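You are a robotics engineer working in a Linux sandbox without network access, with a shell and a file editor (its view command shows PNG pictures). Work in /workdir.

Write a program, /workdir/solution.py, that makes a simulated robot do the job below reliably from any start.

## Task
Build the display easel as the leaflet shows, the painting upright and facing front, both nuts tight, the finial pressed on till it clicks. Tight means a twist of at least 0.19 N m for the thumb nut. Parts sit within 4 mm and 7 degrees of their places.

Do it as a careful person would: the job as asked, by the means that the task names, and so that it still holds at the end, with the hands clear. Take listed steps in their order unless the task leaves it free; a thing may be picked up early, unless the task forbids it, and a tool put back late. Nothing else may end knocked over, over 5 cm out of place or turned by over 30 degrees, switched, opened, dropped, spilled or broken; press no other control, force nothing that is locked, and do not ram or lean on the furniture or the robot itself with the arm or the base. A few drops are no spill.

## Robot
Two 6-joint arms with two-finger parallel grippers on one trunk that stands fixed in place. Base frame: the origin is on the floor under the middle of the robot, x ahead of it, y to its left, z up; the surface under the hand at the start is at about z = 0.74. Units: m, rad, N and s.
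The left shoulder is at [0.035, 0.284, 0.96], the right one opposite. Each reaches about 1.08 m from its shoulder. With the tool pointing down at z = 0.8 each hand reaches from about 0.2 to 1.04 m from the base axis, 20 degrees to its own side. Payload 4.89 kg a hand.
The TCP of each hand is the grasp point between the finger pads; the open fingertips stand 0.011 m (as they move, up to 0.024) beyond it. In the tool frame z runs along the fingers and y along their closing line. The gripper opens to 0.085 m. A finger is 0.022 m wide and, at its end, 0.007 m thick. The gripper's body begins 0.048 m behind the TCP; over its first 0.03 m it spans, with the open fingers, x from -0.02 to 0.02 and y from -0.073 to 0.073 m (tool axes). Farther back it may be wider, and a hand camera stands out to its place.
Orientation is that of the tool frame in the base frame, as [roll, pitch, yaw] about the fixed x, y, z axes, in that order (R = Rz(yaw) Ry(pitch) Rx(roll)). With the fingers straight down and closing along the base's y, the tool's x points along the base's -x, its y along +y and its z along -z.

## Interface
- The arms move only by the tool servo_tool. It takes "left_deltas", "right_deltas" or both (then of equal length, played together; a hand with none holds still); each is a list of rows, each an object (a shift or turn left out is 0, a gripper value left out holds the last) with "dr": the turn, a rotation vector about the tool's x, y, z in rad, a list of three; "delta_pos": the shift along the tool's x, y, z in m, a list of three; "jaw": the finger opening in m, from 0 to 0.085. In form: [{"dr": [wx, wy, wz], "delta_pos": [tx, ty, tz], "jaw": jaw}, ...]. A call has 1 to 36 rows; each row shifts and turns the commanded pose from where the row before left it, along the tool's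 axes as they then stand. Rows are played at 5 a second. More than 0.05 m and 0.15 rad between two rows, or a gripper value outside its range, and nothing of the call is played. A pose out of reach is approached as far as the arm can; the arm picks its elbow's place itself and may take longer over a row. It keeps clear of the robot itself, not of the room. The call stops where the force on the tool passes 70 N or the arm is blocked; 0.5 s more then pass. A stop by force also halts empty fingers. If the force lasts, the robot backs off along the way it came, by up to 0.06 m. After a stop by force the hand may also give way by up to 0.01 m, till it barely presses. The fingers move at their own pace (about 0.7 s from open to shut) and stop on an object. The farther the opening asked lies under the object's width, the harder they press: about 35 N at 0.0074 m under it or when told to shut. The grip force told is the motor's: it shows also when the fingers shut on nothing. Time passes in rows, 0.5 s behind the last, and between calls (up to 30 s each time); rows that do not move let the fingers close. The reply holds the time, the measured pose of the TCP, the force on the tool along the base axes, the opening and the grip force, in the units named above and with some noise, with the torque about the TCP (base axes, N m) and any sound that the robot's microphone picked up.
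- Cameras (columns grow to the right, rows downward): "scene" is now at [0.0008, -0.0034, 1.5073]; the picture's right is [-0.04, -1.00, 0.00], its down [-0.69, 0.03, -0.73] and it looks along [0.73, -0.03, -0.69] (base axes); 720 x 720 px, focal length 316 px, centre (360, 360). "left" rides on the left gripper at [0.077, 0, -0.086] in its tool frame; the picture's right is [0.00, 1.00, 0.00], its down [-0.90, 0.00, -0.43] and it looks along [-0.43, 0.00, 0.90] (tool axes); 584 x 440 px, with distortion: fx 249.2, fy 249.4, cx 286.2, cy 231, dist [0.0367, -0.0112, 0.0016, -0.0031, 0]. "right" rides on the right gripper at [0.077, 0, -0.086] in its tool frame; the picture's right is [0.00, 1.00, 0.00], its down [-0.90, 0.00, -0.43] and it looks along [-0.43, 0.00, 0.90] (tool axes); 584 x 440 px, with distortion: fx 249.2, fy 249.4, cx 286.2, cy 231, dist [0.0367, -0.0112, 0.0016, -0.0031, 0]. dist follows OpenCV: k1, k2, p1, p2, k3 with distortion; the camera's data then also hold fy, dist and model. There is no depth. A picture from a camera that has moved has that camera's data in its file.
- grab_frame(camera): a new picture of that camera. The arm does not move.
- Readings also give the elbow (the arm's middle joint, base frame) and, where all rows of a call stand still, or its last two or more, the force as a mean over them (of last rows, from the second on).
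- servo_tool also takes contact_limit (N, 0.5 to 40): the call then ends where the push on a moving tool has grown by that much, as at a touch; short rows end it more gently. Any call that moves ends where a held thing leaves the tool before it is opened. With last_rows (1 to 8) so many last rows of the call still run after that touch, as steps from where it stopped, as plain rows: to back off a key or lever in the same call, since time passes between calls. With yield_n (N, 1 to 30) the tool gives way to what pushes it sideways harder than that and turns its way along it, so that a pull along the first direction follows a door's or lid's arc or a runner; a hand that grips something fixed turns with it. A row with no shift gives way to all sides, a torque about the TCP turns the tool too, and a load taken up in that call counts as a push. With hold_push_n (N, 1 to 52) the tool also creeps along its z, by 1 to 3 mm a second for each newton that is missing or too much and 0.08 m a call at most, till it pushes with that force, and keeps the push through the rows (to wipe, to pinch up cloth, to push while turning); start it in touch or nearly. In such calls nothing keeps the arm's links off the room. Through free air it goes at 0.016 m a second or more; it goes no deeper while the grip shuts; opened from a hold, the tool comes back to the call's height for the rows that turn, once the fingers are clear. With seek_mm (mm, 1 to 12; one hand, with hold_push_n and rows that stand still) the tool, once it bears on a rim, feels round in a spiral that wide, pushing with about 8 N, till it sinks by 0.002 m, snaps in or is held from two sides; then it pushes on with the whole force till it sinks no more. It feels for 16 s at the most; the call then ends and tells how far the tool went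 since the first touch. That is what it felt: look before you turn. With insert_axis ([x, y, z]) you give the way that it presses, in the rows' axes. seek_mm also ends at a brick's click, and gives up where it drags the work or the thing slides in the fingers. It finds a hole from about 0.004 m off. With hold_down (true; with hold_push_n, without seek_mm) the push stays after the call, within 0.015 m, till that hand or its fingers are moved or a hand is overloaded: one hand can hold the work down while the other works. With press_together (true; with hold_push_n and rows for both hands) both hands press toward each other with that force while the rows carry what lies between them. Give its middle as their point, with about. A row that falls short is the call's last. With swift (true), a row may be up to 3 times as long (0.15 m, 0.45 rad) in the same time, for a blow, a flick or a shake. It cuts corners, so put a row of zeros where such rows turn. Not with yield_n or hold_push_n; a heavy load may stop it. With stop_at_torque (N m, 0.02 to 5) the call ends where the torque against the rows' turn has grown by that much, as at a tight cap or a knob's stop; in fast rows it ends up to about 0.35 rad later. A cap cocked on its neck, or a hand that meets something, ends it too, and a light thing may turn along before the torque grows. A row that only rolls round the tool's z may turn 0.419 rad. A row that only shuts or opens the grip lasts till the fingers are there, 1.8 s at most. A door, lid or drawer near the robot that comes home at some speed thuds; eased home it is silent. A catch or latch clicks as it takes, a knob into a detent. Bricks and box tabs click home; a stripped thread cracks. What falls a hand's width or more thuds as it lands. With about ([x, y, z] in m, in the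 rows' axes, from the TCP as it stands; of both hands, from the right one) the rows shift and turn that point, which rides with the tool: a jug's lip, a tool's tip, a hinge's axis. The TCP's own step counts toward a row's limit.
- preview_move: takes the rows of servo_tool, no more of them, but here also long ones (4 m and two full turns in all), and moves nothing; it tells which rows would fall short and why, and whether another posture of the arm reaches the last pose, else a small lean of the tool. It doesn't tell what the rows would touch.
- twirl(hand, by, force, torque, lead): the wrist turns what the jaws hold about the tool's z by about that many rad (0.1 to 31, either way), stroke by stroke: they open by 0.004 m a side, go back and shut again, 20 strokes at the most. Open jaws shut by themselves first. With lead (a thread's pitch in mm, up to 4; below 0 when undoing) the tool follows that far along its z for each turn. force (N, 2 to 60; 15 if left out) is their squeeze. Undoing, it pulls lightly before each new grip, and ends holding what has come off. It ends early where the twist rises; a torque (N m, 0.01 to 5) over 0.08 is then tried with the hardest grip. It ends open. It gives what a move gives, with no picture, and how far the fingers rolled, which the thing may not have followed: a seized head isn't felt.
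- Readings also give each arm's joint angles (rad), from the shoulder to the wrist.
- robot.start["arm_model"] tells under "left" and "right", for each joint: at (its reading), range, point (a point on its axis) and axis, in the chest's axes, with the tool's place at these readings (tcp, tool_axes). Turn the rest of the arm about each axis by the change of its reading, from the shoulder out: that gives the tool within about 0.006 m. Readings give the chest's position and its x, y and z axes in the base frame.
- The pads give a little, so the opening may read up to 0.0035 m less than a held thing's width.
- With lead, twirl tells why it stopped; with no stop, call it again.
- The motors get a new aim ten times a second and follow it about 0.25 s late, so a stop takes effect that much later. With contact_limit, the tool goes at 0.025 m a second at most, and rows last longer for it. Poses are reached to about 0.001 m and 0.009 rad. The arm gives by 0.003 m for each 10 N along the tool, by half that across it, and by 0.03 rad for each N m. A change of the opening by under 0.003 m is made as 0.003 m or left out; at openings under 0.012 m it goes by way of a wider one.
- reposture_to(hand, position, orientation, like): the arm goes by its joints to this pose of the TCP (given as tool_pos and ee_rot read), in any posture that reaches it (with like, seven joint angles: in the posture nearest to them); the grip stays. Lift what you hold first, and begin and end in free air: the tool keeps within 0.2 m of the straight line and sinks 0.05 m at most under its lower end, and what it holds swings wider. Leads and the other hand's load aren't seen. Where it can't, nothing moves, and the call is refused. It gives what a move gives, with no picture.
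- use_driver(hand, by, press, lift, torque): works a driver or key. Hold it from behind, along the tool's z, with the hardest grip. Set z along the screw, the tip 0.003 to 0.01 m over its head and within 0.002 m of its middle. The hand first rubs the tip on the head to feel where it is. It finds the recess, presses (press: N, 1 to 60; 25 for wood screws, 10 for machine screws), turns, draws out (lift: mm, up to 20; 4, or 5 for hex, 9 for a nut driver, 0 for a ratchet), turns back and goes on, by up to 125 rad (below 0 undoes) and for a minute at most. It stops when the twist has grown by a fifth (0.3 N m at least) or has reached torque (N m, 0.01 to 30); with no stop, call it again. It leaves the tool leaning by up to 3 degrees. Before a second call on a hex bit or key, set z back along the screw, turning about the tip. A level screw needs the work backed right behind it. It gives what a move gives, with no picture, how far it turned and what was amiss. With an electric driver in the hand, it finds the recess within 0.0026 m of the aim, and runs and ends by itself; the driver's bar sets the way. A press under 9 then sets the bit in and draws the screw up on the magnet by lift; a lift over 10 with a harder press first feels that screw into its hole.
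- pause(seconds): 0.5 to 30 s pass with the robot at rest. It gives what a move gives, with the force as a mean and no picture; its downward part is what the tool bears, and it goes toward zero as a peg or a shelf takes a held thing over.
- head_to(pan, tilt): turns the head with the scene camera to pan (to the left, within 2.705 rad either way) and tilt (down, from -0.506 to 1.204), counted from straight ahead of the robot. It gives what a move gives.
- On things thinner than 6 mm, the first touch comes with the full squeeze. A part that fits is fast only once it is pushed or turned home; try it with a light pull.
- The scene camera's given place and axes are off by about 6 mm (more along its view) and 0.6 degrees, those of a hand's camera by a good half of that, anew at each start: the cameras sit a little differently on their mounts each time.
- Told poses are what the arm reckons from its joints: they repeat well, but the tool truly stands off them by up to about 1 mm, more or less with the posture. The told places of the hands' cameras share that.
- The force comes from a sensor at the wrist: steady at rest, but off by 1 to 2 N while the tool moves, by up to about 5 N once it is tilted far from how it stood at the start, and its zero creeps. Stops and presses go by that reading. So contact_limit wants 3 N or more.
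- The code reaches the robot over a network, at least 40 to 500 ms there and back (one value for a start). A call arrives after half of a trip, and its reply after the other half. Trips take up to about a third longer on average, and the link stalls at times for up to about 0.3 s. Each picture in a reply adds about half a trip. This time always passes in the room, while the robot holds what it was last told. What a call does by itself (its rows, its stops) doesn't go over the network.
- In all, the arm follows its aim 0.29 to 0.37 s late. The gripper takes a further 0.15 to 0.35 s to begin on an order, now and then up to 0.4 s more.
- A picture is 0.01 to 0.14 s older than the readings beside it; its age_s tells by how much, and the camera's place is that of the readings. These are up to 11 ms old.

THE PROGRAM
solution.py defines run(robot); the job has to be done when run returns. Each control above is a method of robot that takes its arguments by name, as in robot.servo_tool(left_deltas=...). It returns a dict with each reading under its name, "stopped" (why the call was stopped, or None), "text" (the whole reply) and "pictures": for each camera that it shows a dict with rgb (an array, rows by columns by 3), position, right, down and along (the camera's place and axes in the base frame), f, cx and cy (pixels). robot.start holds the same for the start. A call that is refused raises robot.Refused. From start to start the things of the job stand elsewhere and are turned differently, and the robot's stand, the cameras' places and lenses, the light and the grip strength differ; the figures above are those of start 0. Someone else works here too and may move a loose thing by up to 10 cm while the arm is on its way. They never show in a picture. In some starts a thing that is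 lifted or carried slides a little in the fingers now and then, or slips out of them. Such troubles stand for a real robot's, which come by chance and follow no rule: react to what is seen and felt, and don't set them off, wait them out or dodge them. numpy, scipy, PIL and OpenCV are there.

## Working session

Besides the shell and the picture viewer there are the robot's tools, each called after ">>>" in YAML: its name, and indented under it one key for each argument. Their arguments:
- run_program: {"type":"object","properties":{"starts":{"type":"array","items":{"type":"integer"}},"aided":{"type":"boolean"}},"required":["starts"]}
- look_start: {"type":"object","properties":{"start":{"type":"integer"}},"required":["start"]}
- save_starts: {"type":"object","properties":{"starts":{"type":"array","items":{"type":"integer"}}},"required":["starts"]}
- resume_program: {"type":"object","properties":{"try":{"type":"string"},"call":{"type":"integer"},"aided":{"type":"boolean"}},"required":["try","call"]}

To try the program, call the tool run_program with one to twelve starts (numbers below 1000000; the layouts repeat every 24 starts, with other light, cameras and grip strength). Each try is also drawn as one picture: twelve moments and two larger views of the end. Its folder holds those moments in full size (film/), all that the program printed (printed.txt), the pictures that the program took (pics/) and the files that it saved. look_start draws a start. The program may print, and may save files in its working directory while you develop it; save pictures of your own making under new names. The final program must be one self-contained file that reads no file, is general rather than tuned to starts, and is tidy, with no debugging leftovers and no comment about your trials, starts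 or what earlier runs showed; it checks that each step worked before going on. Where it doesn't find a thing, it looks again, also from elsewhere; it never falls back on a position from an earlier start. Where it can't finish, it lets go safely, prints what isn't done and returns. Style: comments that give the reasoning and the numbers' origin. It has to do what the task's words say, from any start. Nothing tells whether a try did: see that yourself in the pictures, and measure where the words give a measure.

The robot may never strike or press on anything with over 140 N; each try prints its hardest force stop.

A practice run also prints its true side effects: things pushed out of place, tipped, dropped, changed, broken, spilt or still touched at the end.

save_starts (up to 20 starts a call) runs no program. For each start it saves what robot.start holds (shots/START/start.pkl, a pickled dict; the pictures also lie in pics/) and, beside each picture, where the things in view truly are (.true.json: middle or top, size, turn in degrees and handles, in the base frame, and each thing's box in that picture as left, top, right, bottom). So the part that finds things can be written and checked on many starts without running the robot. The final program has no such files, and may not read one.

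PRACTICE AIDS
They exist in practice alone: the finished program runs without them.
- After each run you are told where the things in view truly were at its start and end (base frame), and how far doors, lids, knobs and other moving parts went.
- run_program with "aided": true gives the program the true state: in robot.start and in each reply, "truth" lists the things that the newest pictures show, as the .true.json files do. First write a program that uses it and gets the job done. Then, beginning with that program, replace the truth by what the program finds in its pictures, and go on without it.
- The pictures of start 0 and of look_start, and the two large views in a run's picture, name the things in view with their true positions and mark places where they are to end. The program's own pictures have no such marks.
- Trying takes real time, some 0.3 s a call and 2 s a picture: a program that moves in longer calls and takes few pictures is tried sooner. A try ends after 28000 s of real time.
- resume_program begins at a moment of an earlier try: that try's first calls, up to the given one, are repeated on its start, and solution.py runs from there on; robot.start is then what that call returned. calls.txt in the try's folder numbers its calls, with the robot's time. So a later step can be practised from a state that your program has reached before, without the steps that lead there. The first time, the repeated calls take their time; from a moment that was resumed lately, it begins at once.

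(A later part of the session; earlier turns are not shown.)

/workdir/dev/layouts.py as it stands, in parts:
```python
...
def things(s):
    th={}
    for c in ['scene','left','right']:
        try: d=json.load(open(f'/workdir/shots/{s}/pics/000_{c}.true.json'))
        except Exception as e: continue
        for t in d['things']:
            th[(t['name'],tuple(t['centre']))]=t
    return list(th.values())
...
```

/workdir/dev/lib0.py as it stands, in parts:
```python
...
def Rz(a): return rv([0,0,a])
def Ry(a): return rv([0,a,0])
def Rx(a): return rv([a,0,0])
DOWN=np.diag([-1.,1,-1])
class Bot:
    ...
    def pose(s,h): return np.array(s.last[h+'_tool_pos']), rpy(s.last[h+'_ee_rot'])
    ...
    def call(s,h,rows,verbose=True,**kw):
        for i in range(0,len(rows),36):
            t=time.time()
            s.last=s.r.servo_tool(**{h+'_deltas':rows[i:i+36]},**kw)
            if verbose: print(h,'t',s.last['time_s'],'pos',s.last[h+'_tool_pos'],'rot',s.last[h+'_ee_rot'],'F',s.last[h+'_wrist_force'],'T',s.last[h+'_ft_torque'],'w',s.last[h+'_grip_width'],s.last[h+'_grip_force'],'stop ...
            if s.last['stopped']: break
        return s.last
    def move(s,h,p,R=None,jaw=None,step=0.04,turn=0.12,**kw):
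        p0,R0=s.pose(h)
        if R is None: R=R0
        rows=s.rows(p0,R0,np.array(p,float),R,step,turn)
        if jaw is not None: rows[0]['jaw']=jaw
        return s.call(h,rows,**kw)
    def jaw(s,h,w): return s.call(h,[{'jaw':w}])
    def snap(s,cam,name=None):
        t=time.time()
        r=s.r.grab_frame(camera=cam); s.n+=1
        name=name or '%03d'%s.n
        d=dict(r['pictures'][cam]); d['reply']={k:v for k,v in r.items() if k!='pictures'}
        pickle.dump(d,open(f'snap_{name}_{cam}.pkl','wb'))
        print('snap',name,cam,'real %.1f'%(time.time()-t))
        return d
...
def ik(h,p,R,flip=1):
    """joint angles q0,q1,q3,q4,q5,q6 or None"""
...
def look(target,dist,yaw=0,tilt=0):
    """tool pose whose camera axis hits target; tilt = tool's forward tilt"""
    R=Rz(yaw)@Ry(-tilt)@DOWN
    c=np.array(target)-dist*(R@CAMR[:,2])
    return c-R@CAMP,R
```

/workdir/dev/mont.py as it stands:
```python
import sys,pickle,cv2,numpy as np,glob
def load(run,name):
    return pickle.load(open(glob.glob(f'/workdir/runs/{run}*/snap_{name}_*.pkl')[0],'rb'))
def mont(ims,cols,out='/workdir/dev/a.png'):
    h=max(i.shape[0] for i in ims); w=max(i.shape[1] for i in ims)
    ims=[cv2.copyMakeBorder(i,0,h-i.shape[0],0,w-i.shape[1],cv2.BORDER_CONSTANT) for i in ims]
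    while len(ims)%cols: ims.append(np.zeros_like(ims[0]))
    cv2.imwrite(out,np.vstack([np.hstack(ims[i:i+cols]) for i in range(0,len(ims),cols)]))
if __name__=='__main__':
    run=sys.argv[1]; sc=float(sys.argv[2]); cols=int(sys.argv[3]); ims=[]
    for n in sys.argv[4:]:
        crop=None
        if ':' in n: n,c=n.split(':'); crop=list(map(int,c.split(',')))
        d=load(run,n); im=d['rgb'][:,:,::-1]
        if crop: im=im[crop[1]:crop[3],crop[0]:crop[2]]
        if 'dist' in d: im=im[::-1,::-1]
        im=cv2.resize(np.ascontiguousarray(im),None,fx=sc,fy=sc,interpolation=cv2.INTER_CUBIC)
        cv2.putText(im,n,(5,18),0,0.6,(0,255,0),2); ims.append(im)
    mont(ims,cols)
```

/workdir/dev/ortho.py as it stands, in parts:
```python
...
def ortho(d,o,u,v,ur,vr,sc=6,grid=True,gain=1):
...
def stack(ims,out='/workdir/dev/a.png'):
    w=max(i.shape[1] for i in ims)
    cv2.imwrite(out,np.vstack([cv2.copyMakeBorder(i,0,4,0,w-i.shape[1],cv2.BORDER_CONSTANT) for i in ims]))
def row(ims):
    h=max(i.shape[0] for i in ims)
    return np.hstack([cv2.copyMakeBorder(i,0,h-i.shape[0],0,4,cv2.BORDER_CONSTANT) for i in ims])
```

View /workdir/dev/a.png

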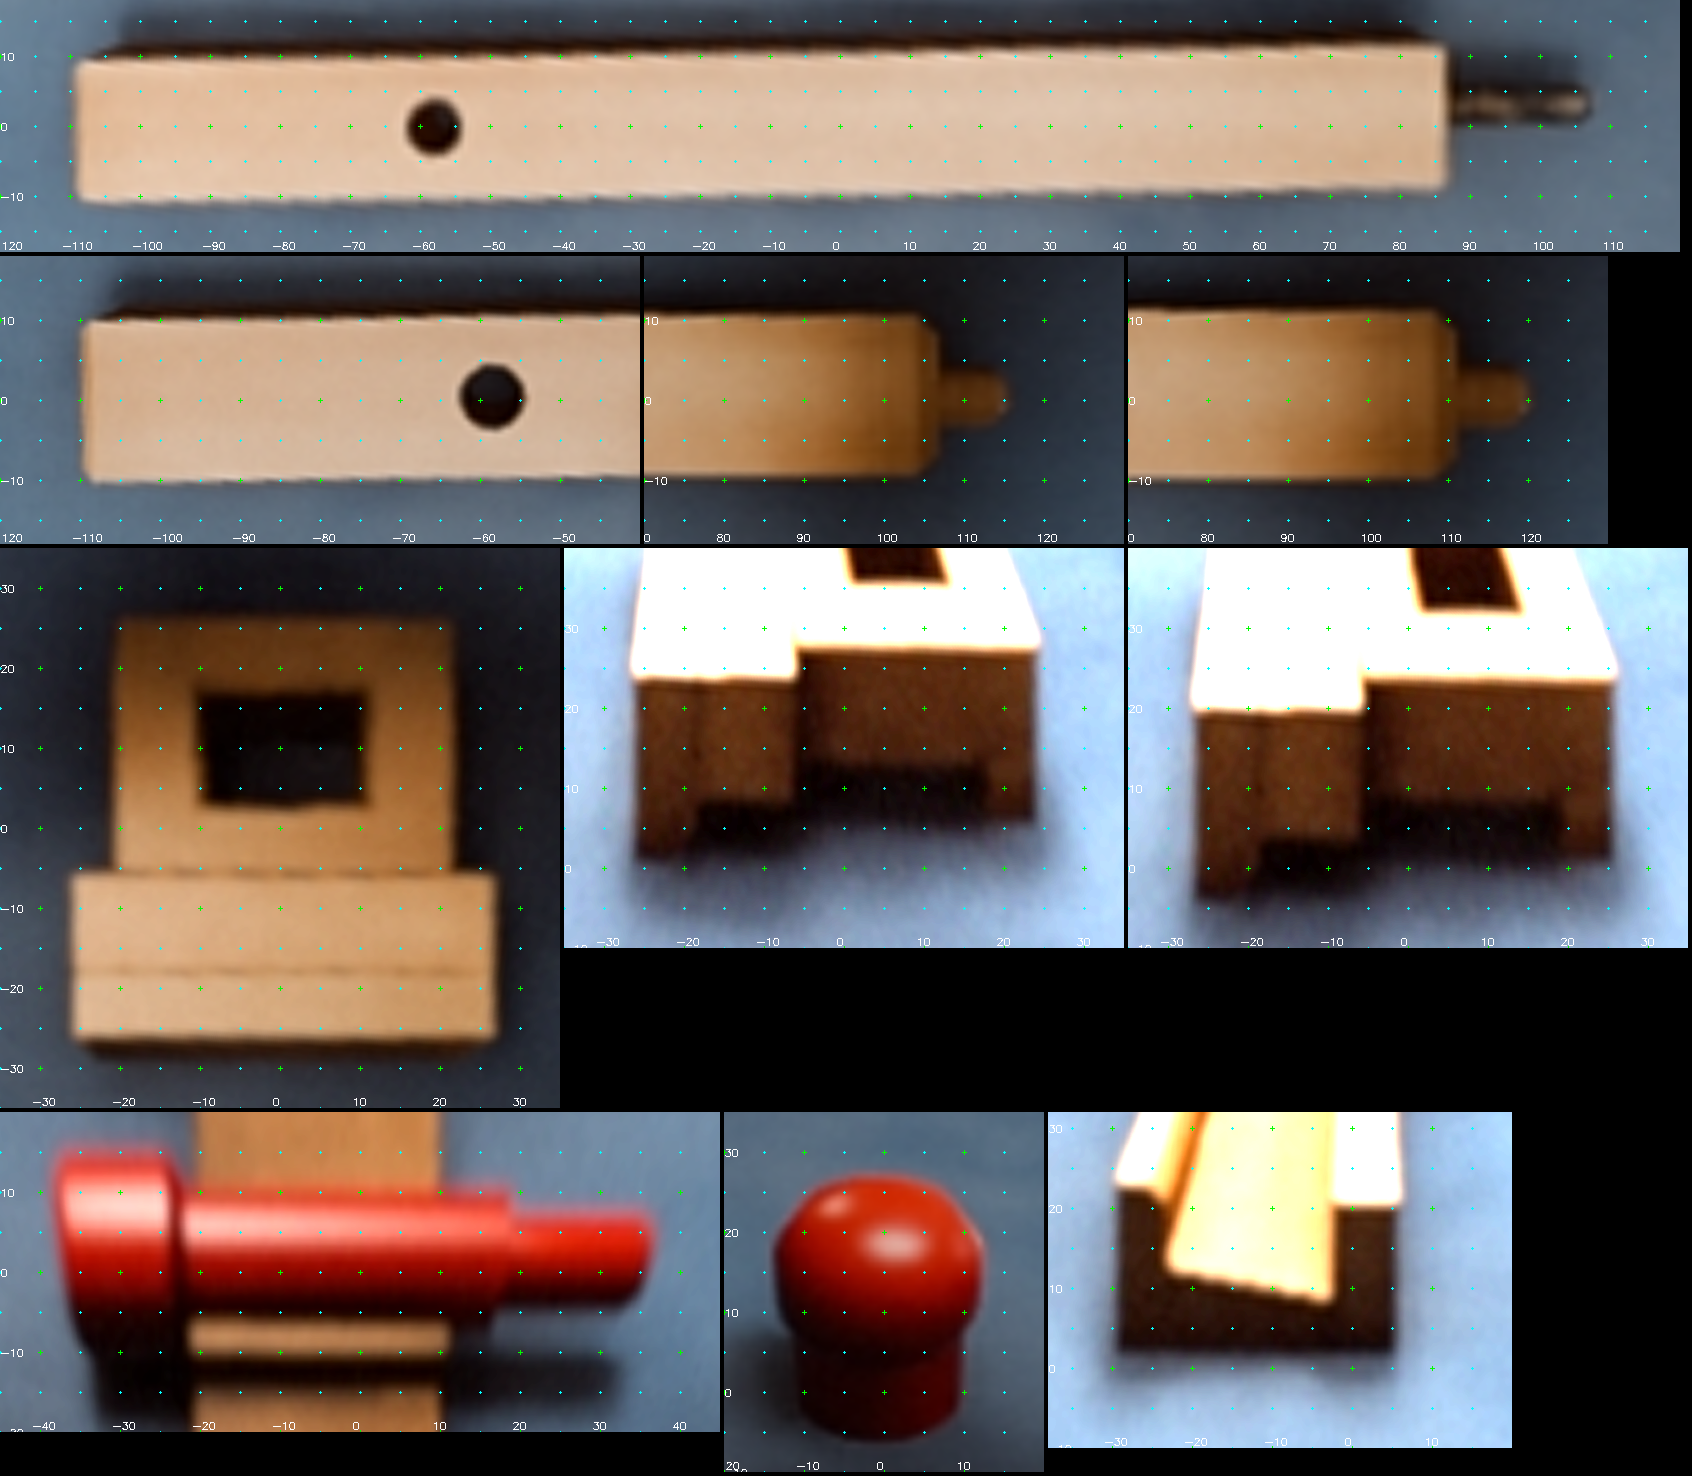

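```bash
cd /workdir; cat >> dev/lib0.py <<'E'
def tip(w): return 0.011+np.sqrt(0.0575**2-(0.037-(0.0854-w)/2)**2)-0.044
def tool(yaw=0,tilt=0): return Rz(yaw)@Ry(-tilt)@DOWN
def T(R=np.eye(3),p=(0,0,0)):
    M=np.eye(4);M[:3,:3]=R;M[:3,3]=p;return M
def truth(b,name): return [t for t in b.last['truth'] if t['name']==name]
def show(b,name):
    for t in truth(b,name): print('   TRUE',name,t['centre'],t['yaw'],t['tilt'],t['foot_top_z'],t['size'])
def goM(b,h,M,**k): return b.move(h,M[:3,3],M[:3,:3],**k)
def up(M,dz): return T(p=(0,0,dz))@M
E
cat > solution.py <<'E'
import sys; sys.path.insert(0,'/workdir/dev')
from lib0 import *
def run(robot):
    b=Bot(robot); L='left'; H='right'
    t=truth(b,'easel base')[0]
    B=T(Rz(np.radians(t['yaw'])),t['centre'][:2]+[0.74])
    a=np.radians(35); R=tool(0,a)
    corner=np.array([-0.0033,0.0537,0.032-0.009])
    G=T(R,corner-R@np.array([0.011,0,tip(0.043)]))
    goM(b,L,up(B@G,0.05),jaw=0.0495)
    p,Rr=look((B@G)[:3,3],0.25,1.57,0.5); b.move(H,p,Rr)
    goM(b,L,up(B@G,0.015))
    b.snap(H,'a'); b.snap(L,'aL')
    goM(b,L,B@G,contact_limit=5)
    print(robot.pause(seconds=0.6)['left_wrist_force'])
    b.jaw(L,0.0); b.snap(H,'b'); show(b,'easel base')
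    print(robot.pause(seconds=0.6)['left_wrist_force'])
    goM(b,L,up(B@G,0.04),step=0.005)
    r=robot.pause(seconds=0.6); print(r['left_wrist_force'],r['left_ft_torque']); b.last=r
    b.snap(H,'c'); b.snap(L,'cL'); show(b,'easel base')
    b.move(H,[0.6,-0.45,1.0],DOWN)
    B2=T(Rz(-np.pi/2),[0.85,-0.03,0.74])
    goM(b,L,up(B2@G,0.04),step=0.02,turn=0.08); b.snap('scene','d'); show(b,'easel base')
    goM(b,L,up(B2@G,-0.003),step=0.005,contact_limit=12); show(b,'easel base')
    b.jaw(L,0.0495)
    goM(b,L,up(B2@G,0.1)); b.snap('scene','e'); show(b,'easel base')
E
```

```text
(no output)
```

>>> run_program:
  starts: [0]
  aided: true

```text
start 0: the program ran to its end; ended at 37 s after 21 calls; force stops 0; side effects: none; picture: runs/006_start0/film.png
truly, at the start (base frame, m): easel base middle [0.78, -0.03, 0.756], turned 13.0 degrees; easel upright middle [0.732, 0.135, 0.747], turned -86.0 degrees; easel upright middle [0.766, 0.222, 0.747], turned -71.0 degrees; easel mast middle [0.874, 0.306, 0.747], turned -91.0 degrees; ledge peg middle [0.97, -0.345, 0.751], turned -90.0 degrees; ledge peg middle [0.97, -0.393, 0.751], turned -90.0 degrees; easel ledge middle [0.713, -0.272, 0.751], turned -98.0 degrees; lighthouse painting middle [0.971, -0.204, 0.797], turned -83.0 degrees; canvas clamp middle [0.871, -0.219, 0.752], turned -85.0 degrees; easel top rail middle [0.794, -0.305, 0.746], turned -89.0 degrees; thumb nut middle [0.735, 0.353, 0.747], turned -45.0 degrees; thumb nut middle [0.831, 0.351, 0.747], turned -79.0 degrees; mast finial middle [1.026, 0.382, 0.754], turned -127.0 degrees
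truly, at the end (base frame, m): easel base middle [0.85, -0.031, 0.756], turned -89.0 degrees; easel upright middle [0.732, 0.135, 0.747], turned -86.0 degrees; easel upright middle [0.766, 0.222, 0.747], turned -71.0 degrees; easel mast middle [0.874, 0.306, 0.747], turned -91.0 degrees; ledge peg middle [0.97, -0.345, 0.751], turned -90.0 degrees; ledge peg middle [0.97, -0.393, 0.751], turned -90.0 degrees; easel ledge middle [0.713, -0.272, 0.751], turned -98.0 degrees; lighthouse painting middle [0.971, -0.204, 0.797], turned -83.0 degrees; canvas clamp middle [0.871, -0.219, 0.752], turned -85.0 degrees; easel top rail middle [0.794, -0.305, 0.746], turned -89.0 degrees; thumb nut middle [0.831, 0.351, 0.747], turned -79.0 degrees; mast finial middle [1.026, 0.382, 0.754], turned -127.0 degrees; canvas holder middle [0.971, -0.204, 0.752], turned -83.0 degrees; display easel leaflet middle [1.202, 0.041, 0.873], turned -101.0 degrees; peg rest middle [0.965, -0.37, 0.745], turned -90.0 degrees
 0.497, -1.575] F [-0.5, -0.2, 1.4] T [-0.01, 0.0, -0.03] w 0.0853 0.2 stop None q [0.136, 0.712, 0.0, 1.337, 2.126, 1.079, -1.412] real 3.0
left t 7.5 pos [0.7608, 0.0211, 0.8023] rot [3.141, 0.611, -2.915] F [1.9, 2.3, 1.2] T [-0.29, 0.33, -0.14] w 0.0493 0.0 stop None q [0.461, 0.89, 0.0, 1.457, 2.843, 1.943, 0.592] real 2.3
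snap a right real 1.8
snap aL left real 1.5
left t 9.4 pos [0.7611, 0.021, 0.7881] rot [-3.142, 0.609, -2.915] F [1.4, 2.5, 1.0] T [-0.29, 0.23, -0.17] w 0.0493 0.0 stop None q [0.461, 0.913, 0.0, 1.456, 2.864, 1.943, 0.592] real 1.5
[1.4, 2.6, 1.0]
left t 12.8 pos [0.761, 0.0207, 0.7882] rot [-3.14, 0.611, -2.915] F [1.2, 4.3, 0.9] T [-0.56, 0.1, -0.12] w 0.0428 34.5 stop None q [0.461, 0.915, 0.0, 1.457, 2.868, 1.943, 0.592] real 2.5
snap b right real 2.6
   TRUE easel base [0.78, -0.03, 0.756] 13.0 0 [0.74, 0.772] [0.24, 0.15, 0.032]
[1.7, 3.7, 1.3]
left t 16.9 pos [0.7616, 0.0204, 0.8261] rot [3.138, 0.612, -2.92] F [1.9, 2.1, -6.2] T [0.09, 0.42, -0.16] w 0.0428 34.8 stop None q [0.461, 0.853, 0.0, 1.452, 2.801, 1.946, 0.588] real 3.8
[1.8, 2.2, -6.3] [0.08, 0.41, -0.17]
snap c right real 2.5
snap cL left real 1.6
   TRUE easel base [0.781, -0.03, 0.793] 13.0 1 [0.774, 0.811] [0.24, 0.15, 0.032]
right t 22.2 pos [0.6015, -0.4506, 0.9999] rot [3.138, 0.005, -3.134] F [0.2, 0.1, -0.5] T [-0.03, 0.05, 0.0] w 0.0853 0.0 stop None q [-0.309, 0.136, 0.0, 1.798, 1.939, 1.566, -0.316] real 4.8
left t 29.0 pos [0.9043, -0.022, 0.8275] rot [-3.137, 0.609, 1.574] F [1.0, -1.0, -6.5] T [0.22, -0.28, -0.08] w 0.0428 34.5 stop None q [0.195, 1.257, 0.0, 0.515, 1.904, 0.974, -1.332] real 9.9
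snap d scene real 2.9
   TRUE easel base [0.851, -0.03, 0.794] -90.0 1 [0.776, 0.812] [0.24, 0.15, 0.032]
left t 31.9 pos [0.9033, -0.0232, 0.789] rot [-3.122, 0.613, 1.585] F [5.4, -1.6, 1.0] T [0.19, 0.45, -0.07] w 0.0428 34.6 stop None q [0.195, 1.302, 0.0, 0.52, 1.944, 0.969, -1.33] real 3.4
   TRUE easel base [0.849, -0.031, 0.756] -90.0 0 [0.74, 0.773] [0.24, 0.15, 0.032]
left t 35.1 pos [0.904, -0.0227, 0.7891] rot [3.141, 0.613, 1.574] F [0.8, -0.4, 1.0] T [0.14, 0.08, -0.06] w 0.0496 0.0 stop None q [0.195, 1.295, 0.0, 0.541, 1.974, 0.972, -1.328] real 2.7
left t 36.7 pos [0.9026, -0.0239, 0.8833] rot [3.14, 0.613, 1.569] F [1.3, -0.6, 0.3] T [0.09, 0.12, -0.13] w 0.0496 0.1 stop None q [0.197, 1.206, 0.0, 0.476, 1.82, 0.972, -1.332] real 2.1
snap e scene real 1.8
   TRUE easel base [0.85, -0.031, 0.756] -89.0 0 [0.74, 0.772] [0.24, 0.15, 0.032]
```

```bash
cd /workdir; python3 dev/mont.py 006 1.5 2 b cL d:200,180,520,440; python3 -c "
import cv2,numpy as np
im=cv2.imread('/workdir/dev/a.png'); cv2.imwrite('/workdir/dev/a.png',(255*(im/255.)**0.6).astype(np.uint8)[:1060])"
```

```text
(no output)
```

View /workdir/dev/a.png

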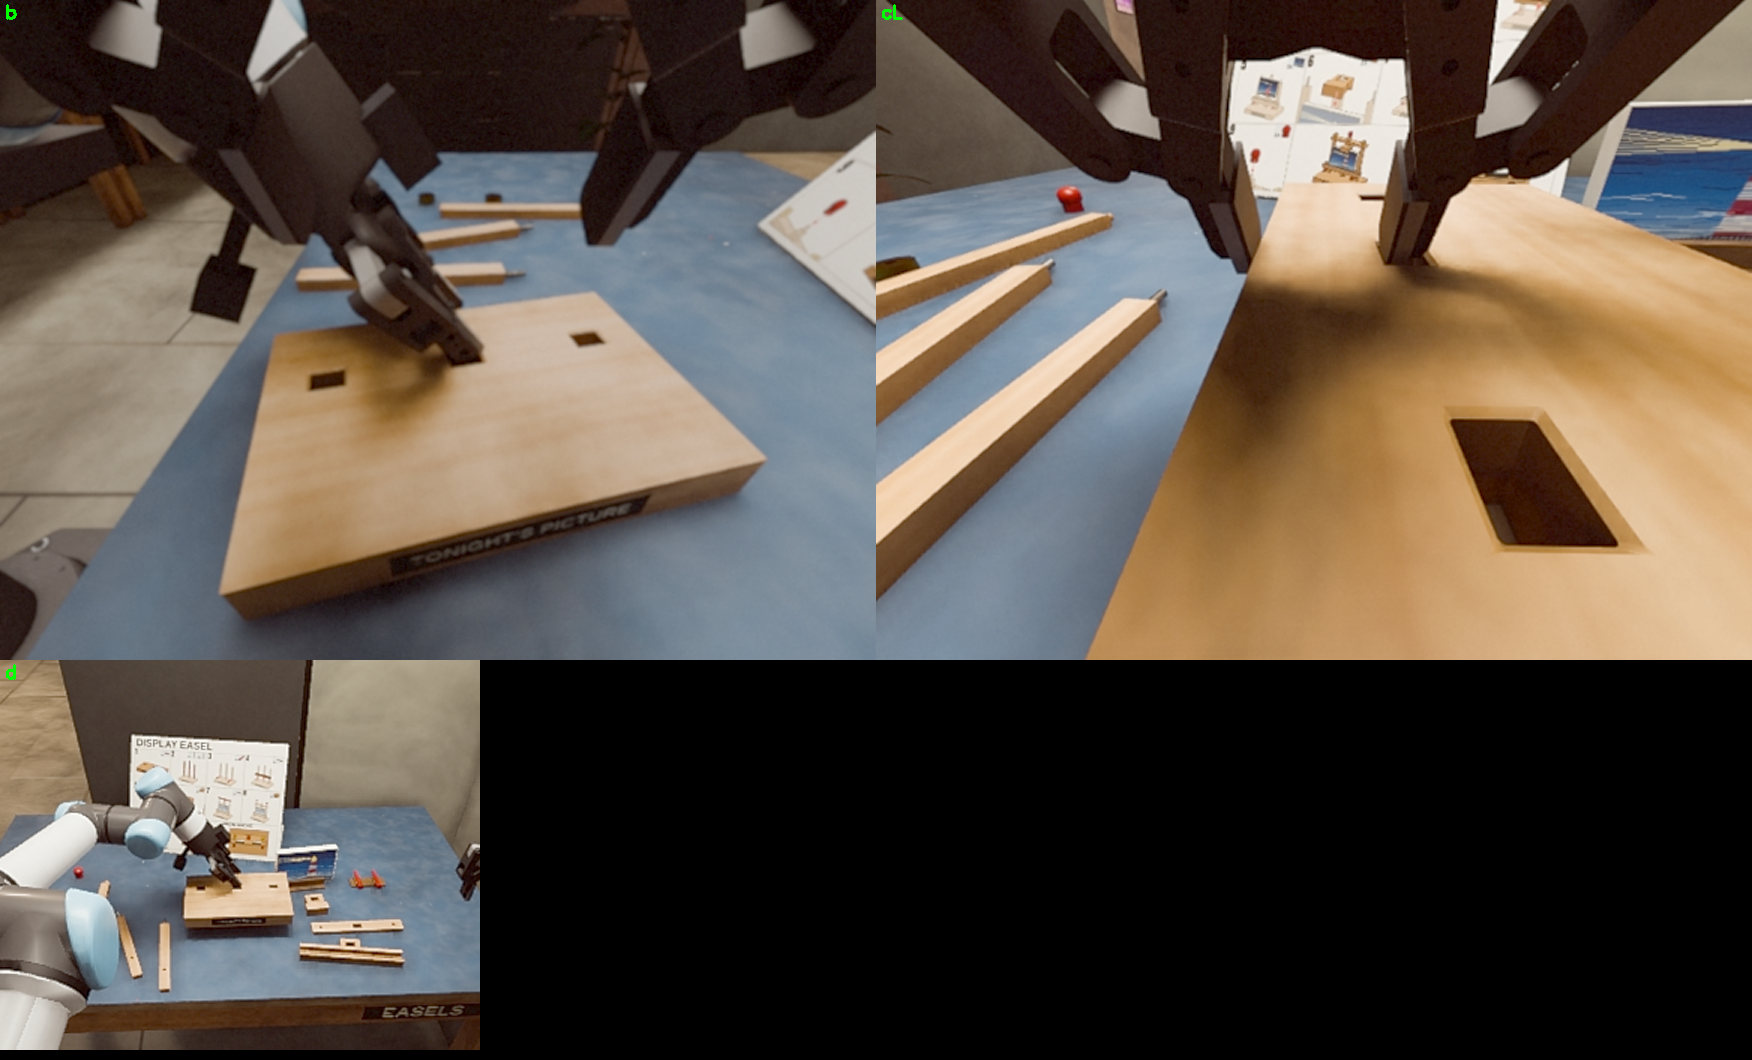

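```bash
cd /workdir; cat > solution.py <<'E'
import sys; sys.path.insert(0,'/workdir/dev')
from lib0 import *
def run(robot):
    b=Bot(robot); L='left'; H='right'
    b.move(L,[0.72,0.05,0.83],DOWN,jaw=0.02)
    p,R=look([0.72,0.05,0.95],0.33,1.57,1.1); print(ik(H,p,R)); b.move(H,p,R)
    b.snap(H,'side')
    b.move(L,[0.72,0.05,0.83],tool(-np.pi/2)); b.snap(H,'back'); b.snap(L,'own20')
    b.jaw(L,0.085); b.snap(H,'back85'); 
    b.move(L,[0.72,0.05,0.83],tool(np.pi/2),jaw=0.006); b.snap(H,'front'); b.snap(L,'own6')
    b.move(L,[0.72,0.05,0.83],DOWN)
    rng=np.random.default_rng(0)
    p0,R0=b.pose(L)
    for k in range(3):
        r=robot.pause(seconds=0.5); print('pause',r['left_tool_pos'],r['left_ee_rot'],r['time_s']); b.last=r
    for d in ([0.0003,0,0],[0.0003,0,0],[0.0003,0,0],[-0.0005,0,0],[-0.001,0,0],[0,0.0005,0],[0,0.0005,0],[0,-0.001,0],[0,0,0.0005],[0,0,0.0005],[0,0,-0.001],[0.02,0,0],[-0.02,0,0],[0,0.02,0],[0,-0.02,0],[0,0,0.02],[0,0,-0.02],[0,0,0]):
        p,R=b.pose(L); b.call(L,[{'delta_pos':(DOWN.T@d).tolist()}],verbose=False); p1,R1=b.pose(L)
        print(np.array(d)*1e3,(p1-p)*1e3,Rot.from_matrix(R1@R.T).as_rotvec()*1e3,b.last['time_s'])
    for d in ([0.005,0,0],[-0.005,0,0],[0,0.005,0],[0,-0.005,0],[0,0,0.005],[0,0,-0.005]):
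        p,R=b.pose(L); b.call(L,[{'dr':(DOWN.T@d).tolist()}],verbose=False); p1,R1=b.pose(L)
        print(np.array(d)*1e3,(p1-p)*1e3,Rot.from_matrix(R1@R.T).as_rotvec()*1e3,b.last['time_s'])
    for k in range(2):
      for s in (1,-1):
        t=time.time(); p,R=b.pose(L); b.call(L,[{'delta_pos':[0,s*0.0499,0]}]*5,verbose=False); p1,R1=b.pose(L)
        print('fast',(p1-p)*1e3,Rot.from_matrix(R1@R.T).as_rotvec()*1e3,b.last['time_s'],time.time()-t)
        b.last=robot.pause(seconds=0.5); p1,R1=b.pose(L); print('   then',(p1-p)*1e3,Rot.from_matrix(R1@R.T).as_rotvec()*1e3,b.last['time_s'])
    for s in (1,-1):
        t=time.time(); p,R=b.pose(L); b.call(L,[{'dr':[0,0,s*0.4]}]*4,verbose=False); p1,R1=b.pose(L)
        print('roll',(p1-p)*1e3,Rot.from_matrix(R1@R.T).as_rotvec()*1e3,b.last['time_s'],time.time()-t)
E
```

```text
(no output)
```

>>> run_program:
  starts: [0]
  aided: true

```text
start 0: the program ran to its end; ended at 70 s after 49 calls; force stops 0; side effects: none; picture: runs/007_start0/film.png
truly, at the start (base frame, m): easel base middle [0.78, -0.03, 0.756], turned 13.0 degrees; easel upright middle [0.732, 0.135, 0.747], turned -86.0 degrees; easel upright middle [0.766, 0.222, 0.747], turned -71.0 degrees; easel mast middle [0.874, 0.306, 0.747], turned -91.0 degrees; ledge peg middle [0.97, -0.345, 0.751], turned -90.0 degrees; ledge peg middle [0.97, -0.393, 0.751], turned -90.0 degrees; easel ledge middle [0.713, -0.272, 0.751], turned -98.0 degrees; lighthouse painting middle [0.971, -0.204, 0.797], turned -83.0 degrees; canvas clamp middle [0.871, -0.219, 0.752], turned -85.0 degrees; easel top rail middle [0.794, -0.305, 0.746], turned -89.0 degrees; thumb nut middle [0.735, 0.353, 0.747], turned -45.0 degrees; thumb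 nut middle [0.831, 0.351, 0.747], turned -79.0 degrees; mast finial middle [1.026, 0.382, 0.754], turned -127.0 degrees
truly, at the end (base frame, m): easel base middle [0.78, -0.03, 0.756], turned 13.0 degrees; easel upright middle [0.732, 0.135, 0.747], turned -86.0 degrees; easel upright middle [0.766, 0.222, 0.747], turned -71.0 degrees; easel mast middle [0.874, 0.306, 0.747], turned -91.0 degrees; ledge peg middle [0.97, -0.345, 0.751], turned -90.0 degrees; easel ledge middle [0.713, -0.272, 0.751], turned -98.0 degrees; lighthouse painting middle [0.971, -0.204, 0.797], turned -83.0 degrees; canvas clamp middle [0.871, -0.219, 0.752], turned -85.0 degrees; easel top rail middle [0.794, -0.305, 0.746], turned -89.0 degrees; thumb nut middle [0.831, 0.351, 0.747], turned -79.0 degrees; mast finial middle [1.026, 0.382, 0.754], turned -127.0 degrees; canvas holder middle [0.971, -0.204, 0.752], turned -83.0 degrees; peg rest middle [0.965, -0.37, 0.745], turned -90.0 degrees
87, 0.0, 1.285, 2.07, 1.571, -1.237] real 1.7
snap back85 right real 1.8
left t 19.1 pos [0.72, 0.0505, 0.8301] rot [-3.134, 0.0, -1.574] F [0.9, -0.1, -0.2] T [0.02, 0.1, 0.01] w 0.0065 0.1 stop None q [0.333, 0.784, 0.0, 1.292, 2.082, 1.573, 1.901] real 5.5
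snap front right real 1.7
snap own6 left real 1.0
left t 23.2 pos [0.7199, 0.0504, 0.8301] rot [3.142, 0.002, -3.142] F [0.8, -0.3, -0.5] T [0.06, 0.09, -0.01] w 0.0065 0.1 stop None q [0.332, 0.785, 0.0, 1.288, 2.075, 1.571, 0.333] real 2.8
pause [0.7199, 0.0504, 0.8301] [3.142, 0.002, -3.14] 24.4
pause [0.7199, 0.0504, 0.8301] [3.142, 0.002, -3.14] 25.5
pause [0.7199, 0.0504, 0.8301] [3.142, 0.002, -3.14] 26.7
[0.3 0.  0. ] [ 0.8  0.2 -0.1] [0. 0. 0.] 27.7
[0.3 0.  0. ] [ 0.  -0.1  0.2] [0. 0. 0.] 28.8
[0.3 0.  0. ] [ 0.5 -0.1 -0.3] [0. 0. 0.] 29.8
[-0.5  0.   0. ] [-0.1 -0.1  0.2] [0. 0. 0.] 30.9
[-1.  0.  0.] [-1.5  0.2 -0.1] [0. 0. 0.] 31.9
[0.  0.5 0. ] [-0.1  0.  -0.1] [0. 0. 0.] 32.9
[0.  0.5 0. ] [0.4 1.  0.2] [0. 0. 0.] 34.0
[ 0. -1.  0.] [-0.4 -1.  -0.2] [0. 0. 0.] 35.0
[0.  0.  0.5] [ 0.3 -0.2  1. ] [0. 0. 0.] 36.0
[0.  0.  0.5] [0. 0. 0.] [0. 0. 0.] 37.1
[ 0.  0. -1.] [-0.3  0.2 -0.9] [0. 0. 0.] 38.1
[20.  0.  0.] [20.1 -0.2  0.2] [-0.0032  2.     -0.    ] 39.2
[-20.   0.   0.] [-20.1   0.3   0.4] [ 0.0048 -3.      0.    ] 40.2
[ 0. 20.  0.] [ 0.7 19.5 -0.5] [-1.1869  0.9981 -0.003 ] 41.2
[  0. -20.   0.] [ -0.6 -20.   -0.1] [3.1853 0.0051 0.0064] 42.3
[ 0.  0. 20.] [ 0.1  0.2 20. ] [-2.     -0.0032 -0.004 ] 43.3
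[  0.   0. -20.] [ -0.1  -0.3 -19.9] [-0.0032  2.     -0.    ] 44.4
[0. 0. 0.] [ 0.  -0.1  0.2] [ 0.0032 -2.      0.    ] 45.4
[5. 0. 0.] [ 0.   0.1 -0.1] [0. 0. 0.] 46.5
[-5.  0.  0.] [0. 0. 0.] [0. 0. 0.] 47.5
[0. 5. 0.] [0.1 0.  0. ] [-0.1996  8.9997  0.0005] 48.6
[ 0. -5.  0.] [ 0.  -0.1  0. ] [0. 0. 0.] 49.6
[0. 0. 5.] [0. 0. 0.] [0. 0. 0.] 50.7
[ 0.  0. -5.] [0. 0. 0.] [0. 0. 0.] 51.7
fast [  0.6 250.1   0.2] [-1.     -0.0016  0.007 ] 53.5 1.441044807434082
   then [  0.7 250.    0.1] [0. 0. 0.] 54.7
fast [  -0.5 -249.8    0.8] [0. 0. 0.] 57.5 2.3016350269317627
   then [  -0.5 -249.8    0.8] [0. 0. 0.] 58.6
fast [  0.2 248.6  -1.1] [0. 0. 0.] 61.4 1.5447731018066406
   then [  0.2 248.5  -1.1] [0. 0. 0.] 62.6
fast [   0.2 -247.3   -0.4] [0. 0. 0.] 65.3 2.332548141479492
   then [   0.3 -247.3   -0.3] [0. 0. 0.] 66.5
roll [-0.3  0.1  0. ] [   -3.1796    -1.5302 -1604.1783] 68.2 0.9884591102600098
roll [ 0.  -0.1  1.1] [   0.0927   -3.3033 1601.9922] 69.8 1.6511523723602295
```

```bash
cd /workdir/dev; cut -c1-200 ../runs/007_start0/printed.txt | tail -42; cat > t.py <<'E'
from ortho import *
L=lambda n:load('007',n)
g=lambda im:(255*(im/255.)**0.5).astype(np.uint8)
o=[0.72,0.05,0.83]
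stack([row([g(ortho(L(n),o,[1,0,0],[0,0,1],(-110,110),(-40,320),2.6)) for n in('side','back85','front')])])
E
python3 t.py
```

```text
snap back85 right real 1.8
left t 19.1 pos [0.72, 0.0505, 0.8301] rot [-3.134, 0.0, -1.574] F [0.9, -0.1, -0.2] T [0.02, 0.1, 0.01] w 0.0065 0.1 stop None q [0.333, 0.784, 0.0, 1.292, 2.082, 1.573, 1.901] real 5.5
snap front right real 1.7
snap own6 left real 1.0
left t 23.2 pos [0.7199, 0.0504, 0.8301] rot [3.142, 0.002, -3.142] F [0.8, -0.3, -0.5] T [0.06, 0.09, -0.01] w 0.0065 0.1 stop None q [0.332, 0.785, 0.0, 1.288, 2.075, 1.571, 0.333] real 2.8
pause [0.7199, 0.0504, 0.8301] [3.142, 0.002, -3.14] 24.4
pause [0.7199, 0.0504, 0.8301] [3.142, 0.002, -3.14] 25.5
pause [0.7199, 0.0504, 0.8301] [3.142, 0.002, -3.14] 26.7
[0.3 0.  0. ] [ 0.8  0.2 -0.1] [0. 0. 0.] 27.7
[0.3 0.  0. ] [ 0.  -0.1  0.2] [0. 0. 0.] 28.8
[0.3 0.  0. ] [ 0.5 -0.1 -0.3] [0. 0. 0.] 29.8
[-0.5  0.   0. ] [-0.1 -0.1  0.2] [0. 0. 0.] 30.9
[-1.  0.  0.] [-1.5  0.2 -0.1] [0. 0. 0.] 31.9
[0.  0.5 0. ] [-0.1  0.  -0.1] [0. 0. 0.] 32.9
[0.  0.5 0. ] [0.4 1.  0.2] [0. 0. 0.] 34.0
[ 0. -1.  0.] [-0.4 -1.  -0.2] [0. 0. 0.] 35.0
[0.  0.  0.5] [ 0.3 -0.2  1. ] [0. 0. 0.] 36.0
[0.  0.  0.5] [0. 0. 0.] [0. 0. 0.] 37.1
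[ 0.  0. -1.] [-0.3  0.2 -0.9] [0. 0. 0.] 38.1
[20.  0.  0.] [20.1 -0.2  0.2] [-0.0032  2.     -0.    ] 39.2
[-20.   0.   0.] [-20.1   0.3   0.4] [ 0.0048 -3.      0.    ] 40.2
[ 0. 20.  0.] [ 0.7 19.5 -0.5] [-1.1869  0.9981 -0.003 ] 41.2
[  0. -20.   0.] [ -0.6 -20.   -0.1] [3.1853 0.0051 0.0064] 42.3
[ 0.  0. 20.] [ 0.1  0.2 20. ] [-2.     -0.0032 -0.004 ] 43.3
[  0.   0. -20.] [ -0.1  -0.3 -19.9] [-0.0032  2.     -0.    ] 44.4
[0. 0. 0.] [ 0.  -0.1  0.2] [ 0.0032 -2.      0.    ] 45.4
[5. 0. 0.] [ 0.   0.1 -0.1] [0. 0. 0.] 46.5
[-5.  0.  0.] [0. 0. 0.] [0. 0. 0.] 47.5
[0. 5. 0.] [0.1 0.  0. ] [-0.1996  8.9997  0.0005] 48.6
[ 0. -5.  0.] [ 0.  -0.1  0. ] [0. 0. 0.] 49.6
[0. 0. 5.] [0. 0. 0.] [0. 0. 0.] 50.7
[ 0.  0. -5.] [0. 0. 0.] [0. 0. 0.] 51.7
fast [  0.6 250.1   0.2] [-1.     -0.0016  0.007 ] 53.5 1.441044807434082
   then [  0.7 250.    0.1] [0. 0. 0.] 54.7
fast [  -0.5 -249.8    0.8] [0. 0. 0.] 57.5 2.3016350269317627
   then [  -0.5 -249.8    0.8] [0. 0. 0.] 58.6
fast [  0.2 248.6  -1.1] [0. 0. 0.] 61.4 1.5447731018066406
   then [  0.2 248.5  -1.1] [0. 0. 0.] 62.6
fast [   0.2 -247.3   -0.4] [0. 0. 0.] 65.3 2.332548141479492
   then [   0.3 -247.3   -0.3] [0. 0. 0.] 66.5
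roll [-0.3  0.1  0. ] [   -3.1796    -1.5302 -1604.1783] 68.2 0.9884591102600098
roll [ 0.  -0.1  1.1] [   0.0927   -3.3033 1601.9922] 69.8 1.6511523723602295
```

View /workdir/dev/a.png

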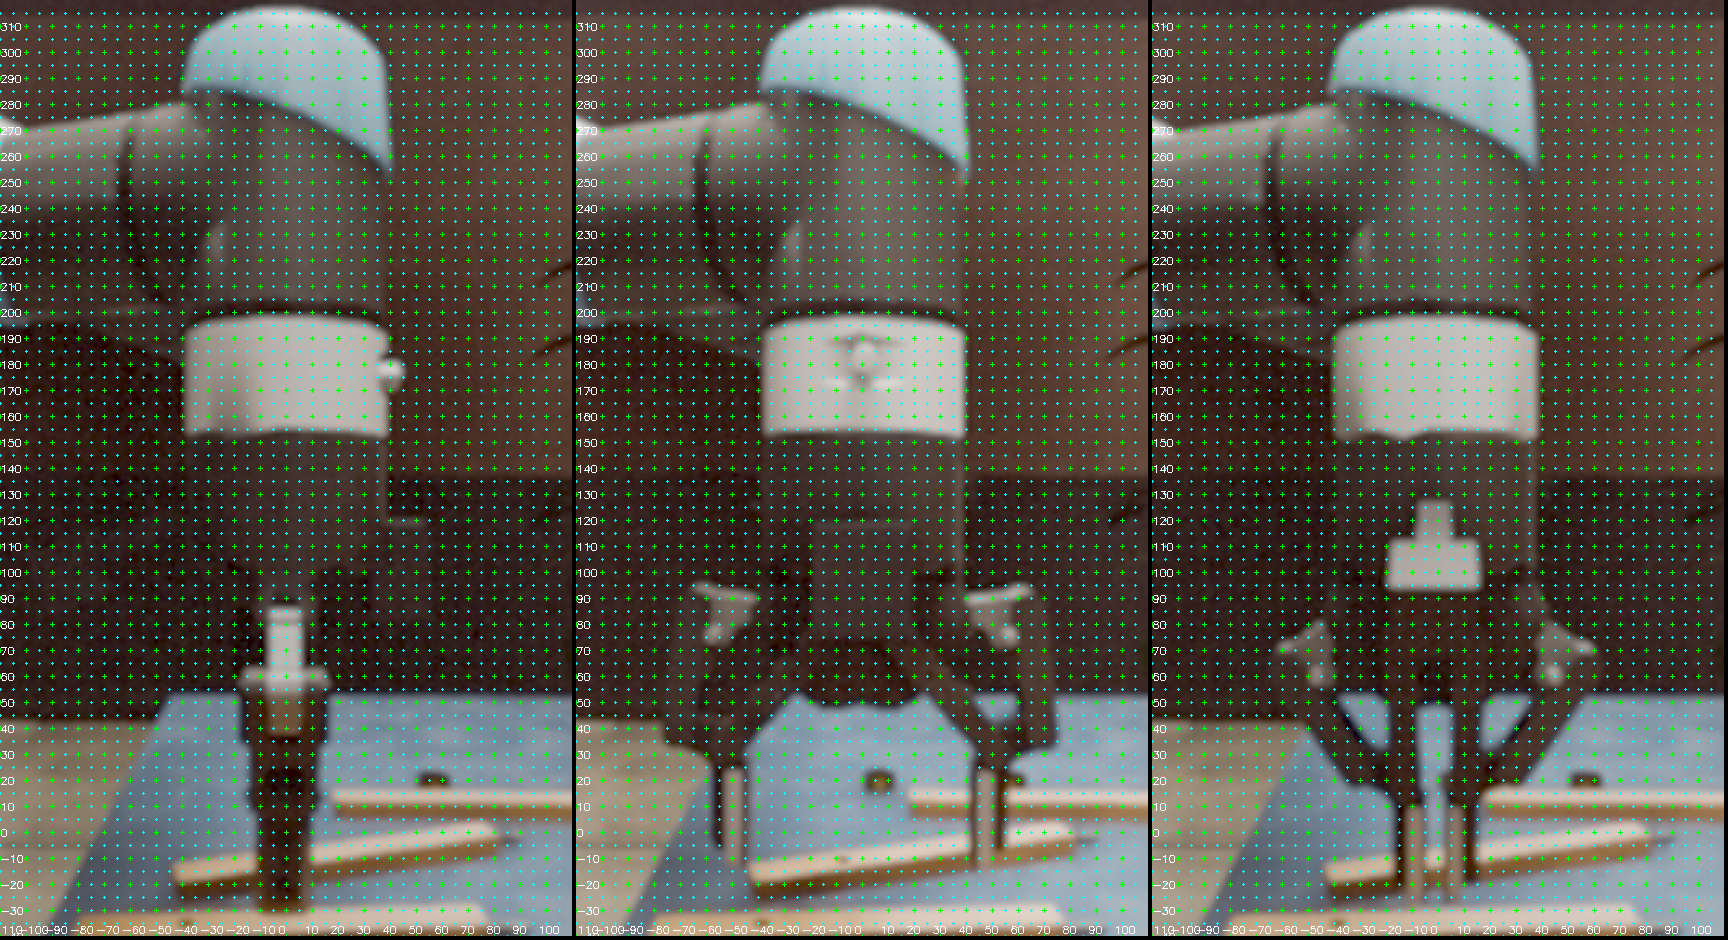

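```bash
cd /workdir/dev; cat > t.py <<'E'
from ortho import *
from layouts import things
from lib0 import *
ims=[]
for s in range(24):
    t=[t for t in things(s) if t['name']=='lighthouse painting'][0]
    a=np.radians(t['yaw']); n=np.array([-np.sin(a),np.cos(a)]); c=np.array(t['centre'])
    out=[]
    for h in('right','left'):
        best=None
        for lean in range(0,50,2):
            for tilt in range(-75,76,15):
                for u in(-0.06,0,0.06):
                    R=Rz(a)@Rx(np.radians(lean))@Ry(-np.radians(tilt))@DOWN
                    q=ik(h,c+[u*np.cos(a),u*np.sin(a),0.05+0.01],R)
                    if q is not None and q[2]>0.2 and best is None: best=(lean,tilt,u)
        out.append(best)
    print(s,t['centre'],t['yaw'],'dR %.3f dL %.3f'%(n@(c[:2]-[0.06,-0.42]),n@(c[:2]-[0.06,0.42])),out)
    d=pickle.load(open(f'/workdir/shots/{s}/start.pkl','rb'))['pictures']['scene']
    ims.append(ortho(d,c,[np.cos(a),np.sin(a),0],[0,0,1],(-100,100),(-90,80),1.1,grid=False))
mont(ims,8)
E
python3 t.py
```

```text
0 [0.971, -0.204, 0.797] -83.0 dR 0.931 dL 0.828 [(4, -45, -0.06), (32, 45, -0.06)]
1 [1.027, -0.189, 0.797] -111.0 dR 0.820 dL 1.121 [(0, -75, 0), None]
2 [0.974, -0.331, 0.797] -64.0 dR 0.861 dL 0.492 [(0, 0, -0.06), None]
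3 [1.003, -0.29, 0.797] -83.0 dR 0.952 dL 0.849 [(10, -30, -0.06), None]
4 [0.968, -0.265, 0.797] -80.0 dR 0.921 dL 0.775 [(2, 15, 0.06), None]
5 [1.031, -0.341, 0.797] -117.0 dR 0.829 dL 1.211 [(0, -75, 0), None]
6 [0.965, -0.238, 0.797] -77.0 dR 0.923 dL 0.734 [(2, 30, 0.06), (36, 45, -0.06)]
7 [1.023, -0.122, 0.797] -83.0 dR 0.992 dL 0.890 [(22, -30, 0.06), (42, 30, -0.06)]
8 [1.037, -0.277, 0.797] -70.0 dR 0.967 dL 0.680 [(16, 0, -0.06), None]
9 [0.974, -0.206, 0.797] -92.0 dR 0.906 dL 0.935 [(0, -75, -0.06), (48, 30, -0.06)]
10 [1.038, -0.216, 0.797] -96.0 dR 0.951 dL 1.039 [(12, -45, 0.06), None]
11 [1.042, -0.279, 0.797] -62.0 dR 0.933 dL 0.539 [(10, 30, -0.06), None]
12 [0.995, -0.278, 0.797] -73.0 dR 0.936 dL 0.690 [(6, 15, -0.06), None]
13 [0.943, -0.238, 0.797] -92.0 dR 0.876 dL 0.905 [(0, -75, -0.06), (40, 30, -0.06)]
14 [0.969, -0.207, 0.797] -83.0 dR 0.928 dL 0.826 [(4, -45, -0.06), (32, 45, -0.06)]
15 [1.011, -0.232, 0.797] -91.0 dR 0.948 dL 0.962 [(10, -45, 0), None]
16 [0.985, -0.303, 0.797] -75.0 dR 0.924 dL 0.706 [(2, 30, 0), None]
17 [0.985, -0.24, 0.797] -79.0 dR 0.942 dL 0.782 [(8, -30, -0.06), None]
18 [1.004, -0.281, 0.797] -65.0 dR 0.914 dL 0.559 [(0, 45, -0.06), None]
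19 [0.942, -0.318, 0.797] -74.0 dR 0.876 dL 0.644 [(0, -30, -0.06), None]
20 [1.092, -0.26, 0.797] -92.0 dR 1.026 dL 1.055 [(32, -15, 0.06), None]
21 [1.06, -0.285, 0.797] -84.0 dR 1.009 dL 0.921 [(26, -15, -0.06), None]
22 [1.01, -0.403, 0.797] -70.0 dR 0.899 dL 0.611 [(0, 30, -0.06), None]
23 [1.083, -0.245, 0.797] -120.0 dR 0.798 dL 1.218 [(0, -75, 0.06), None]
```

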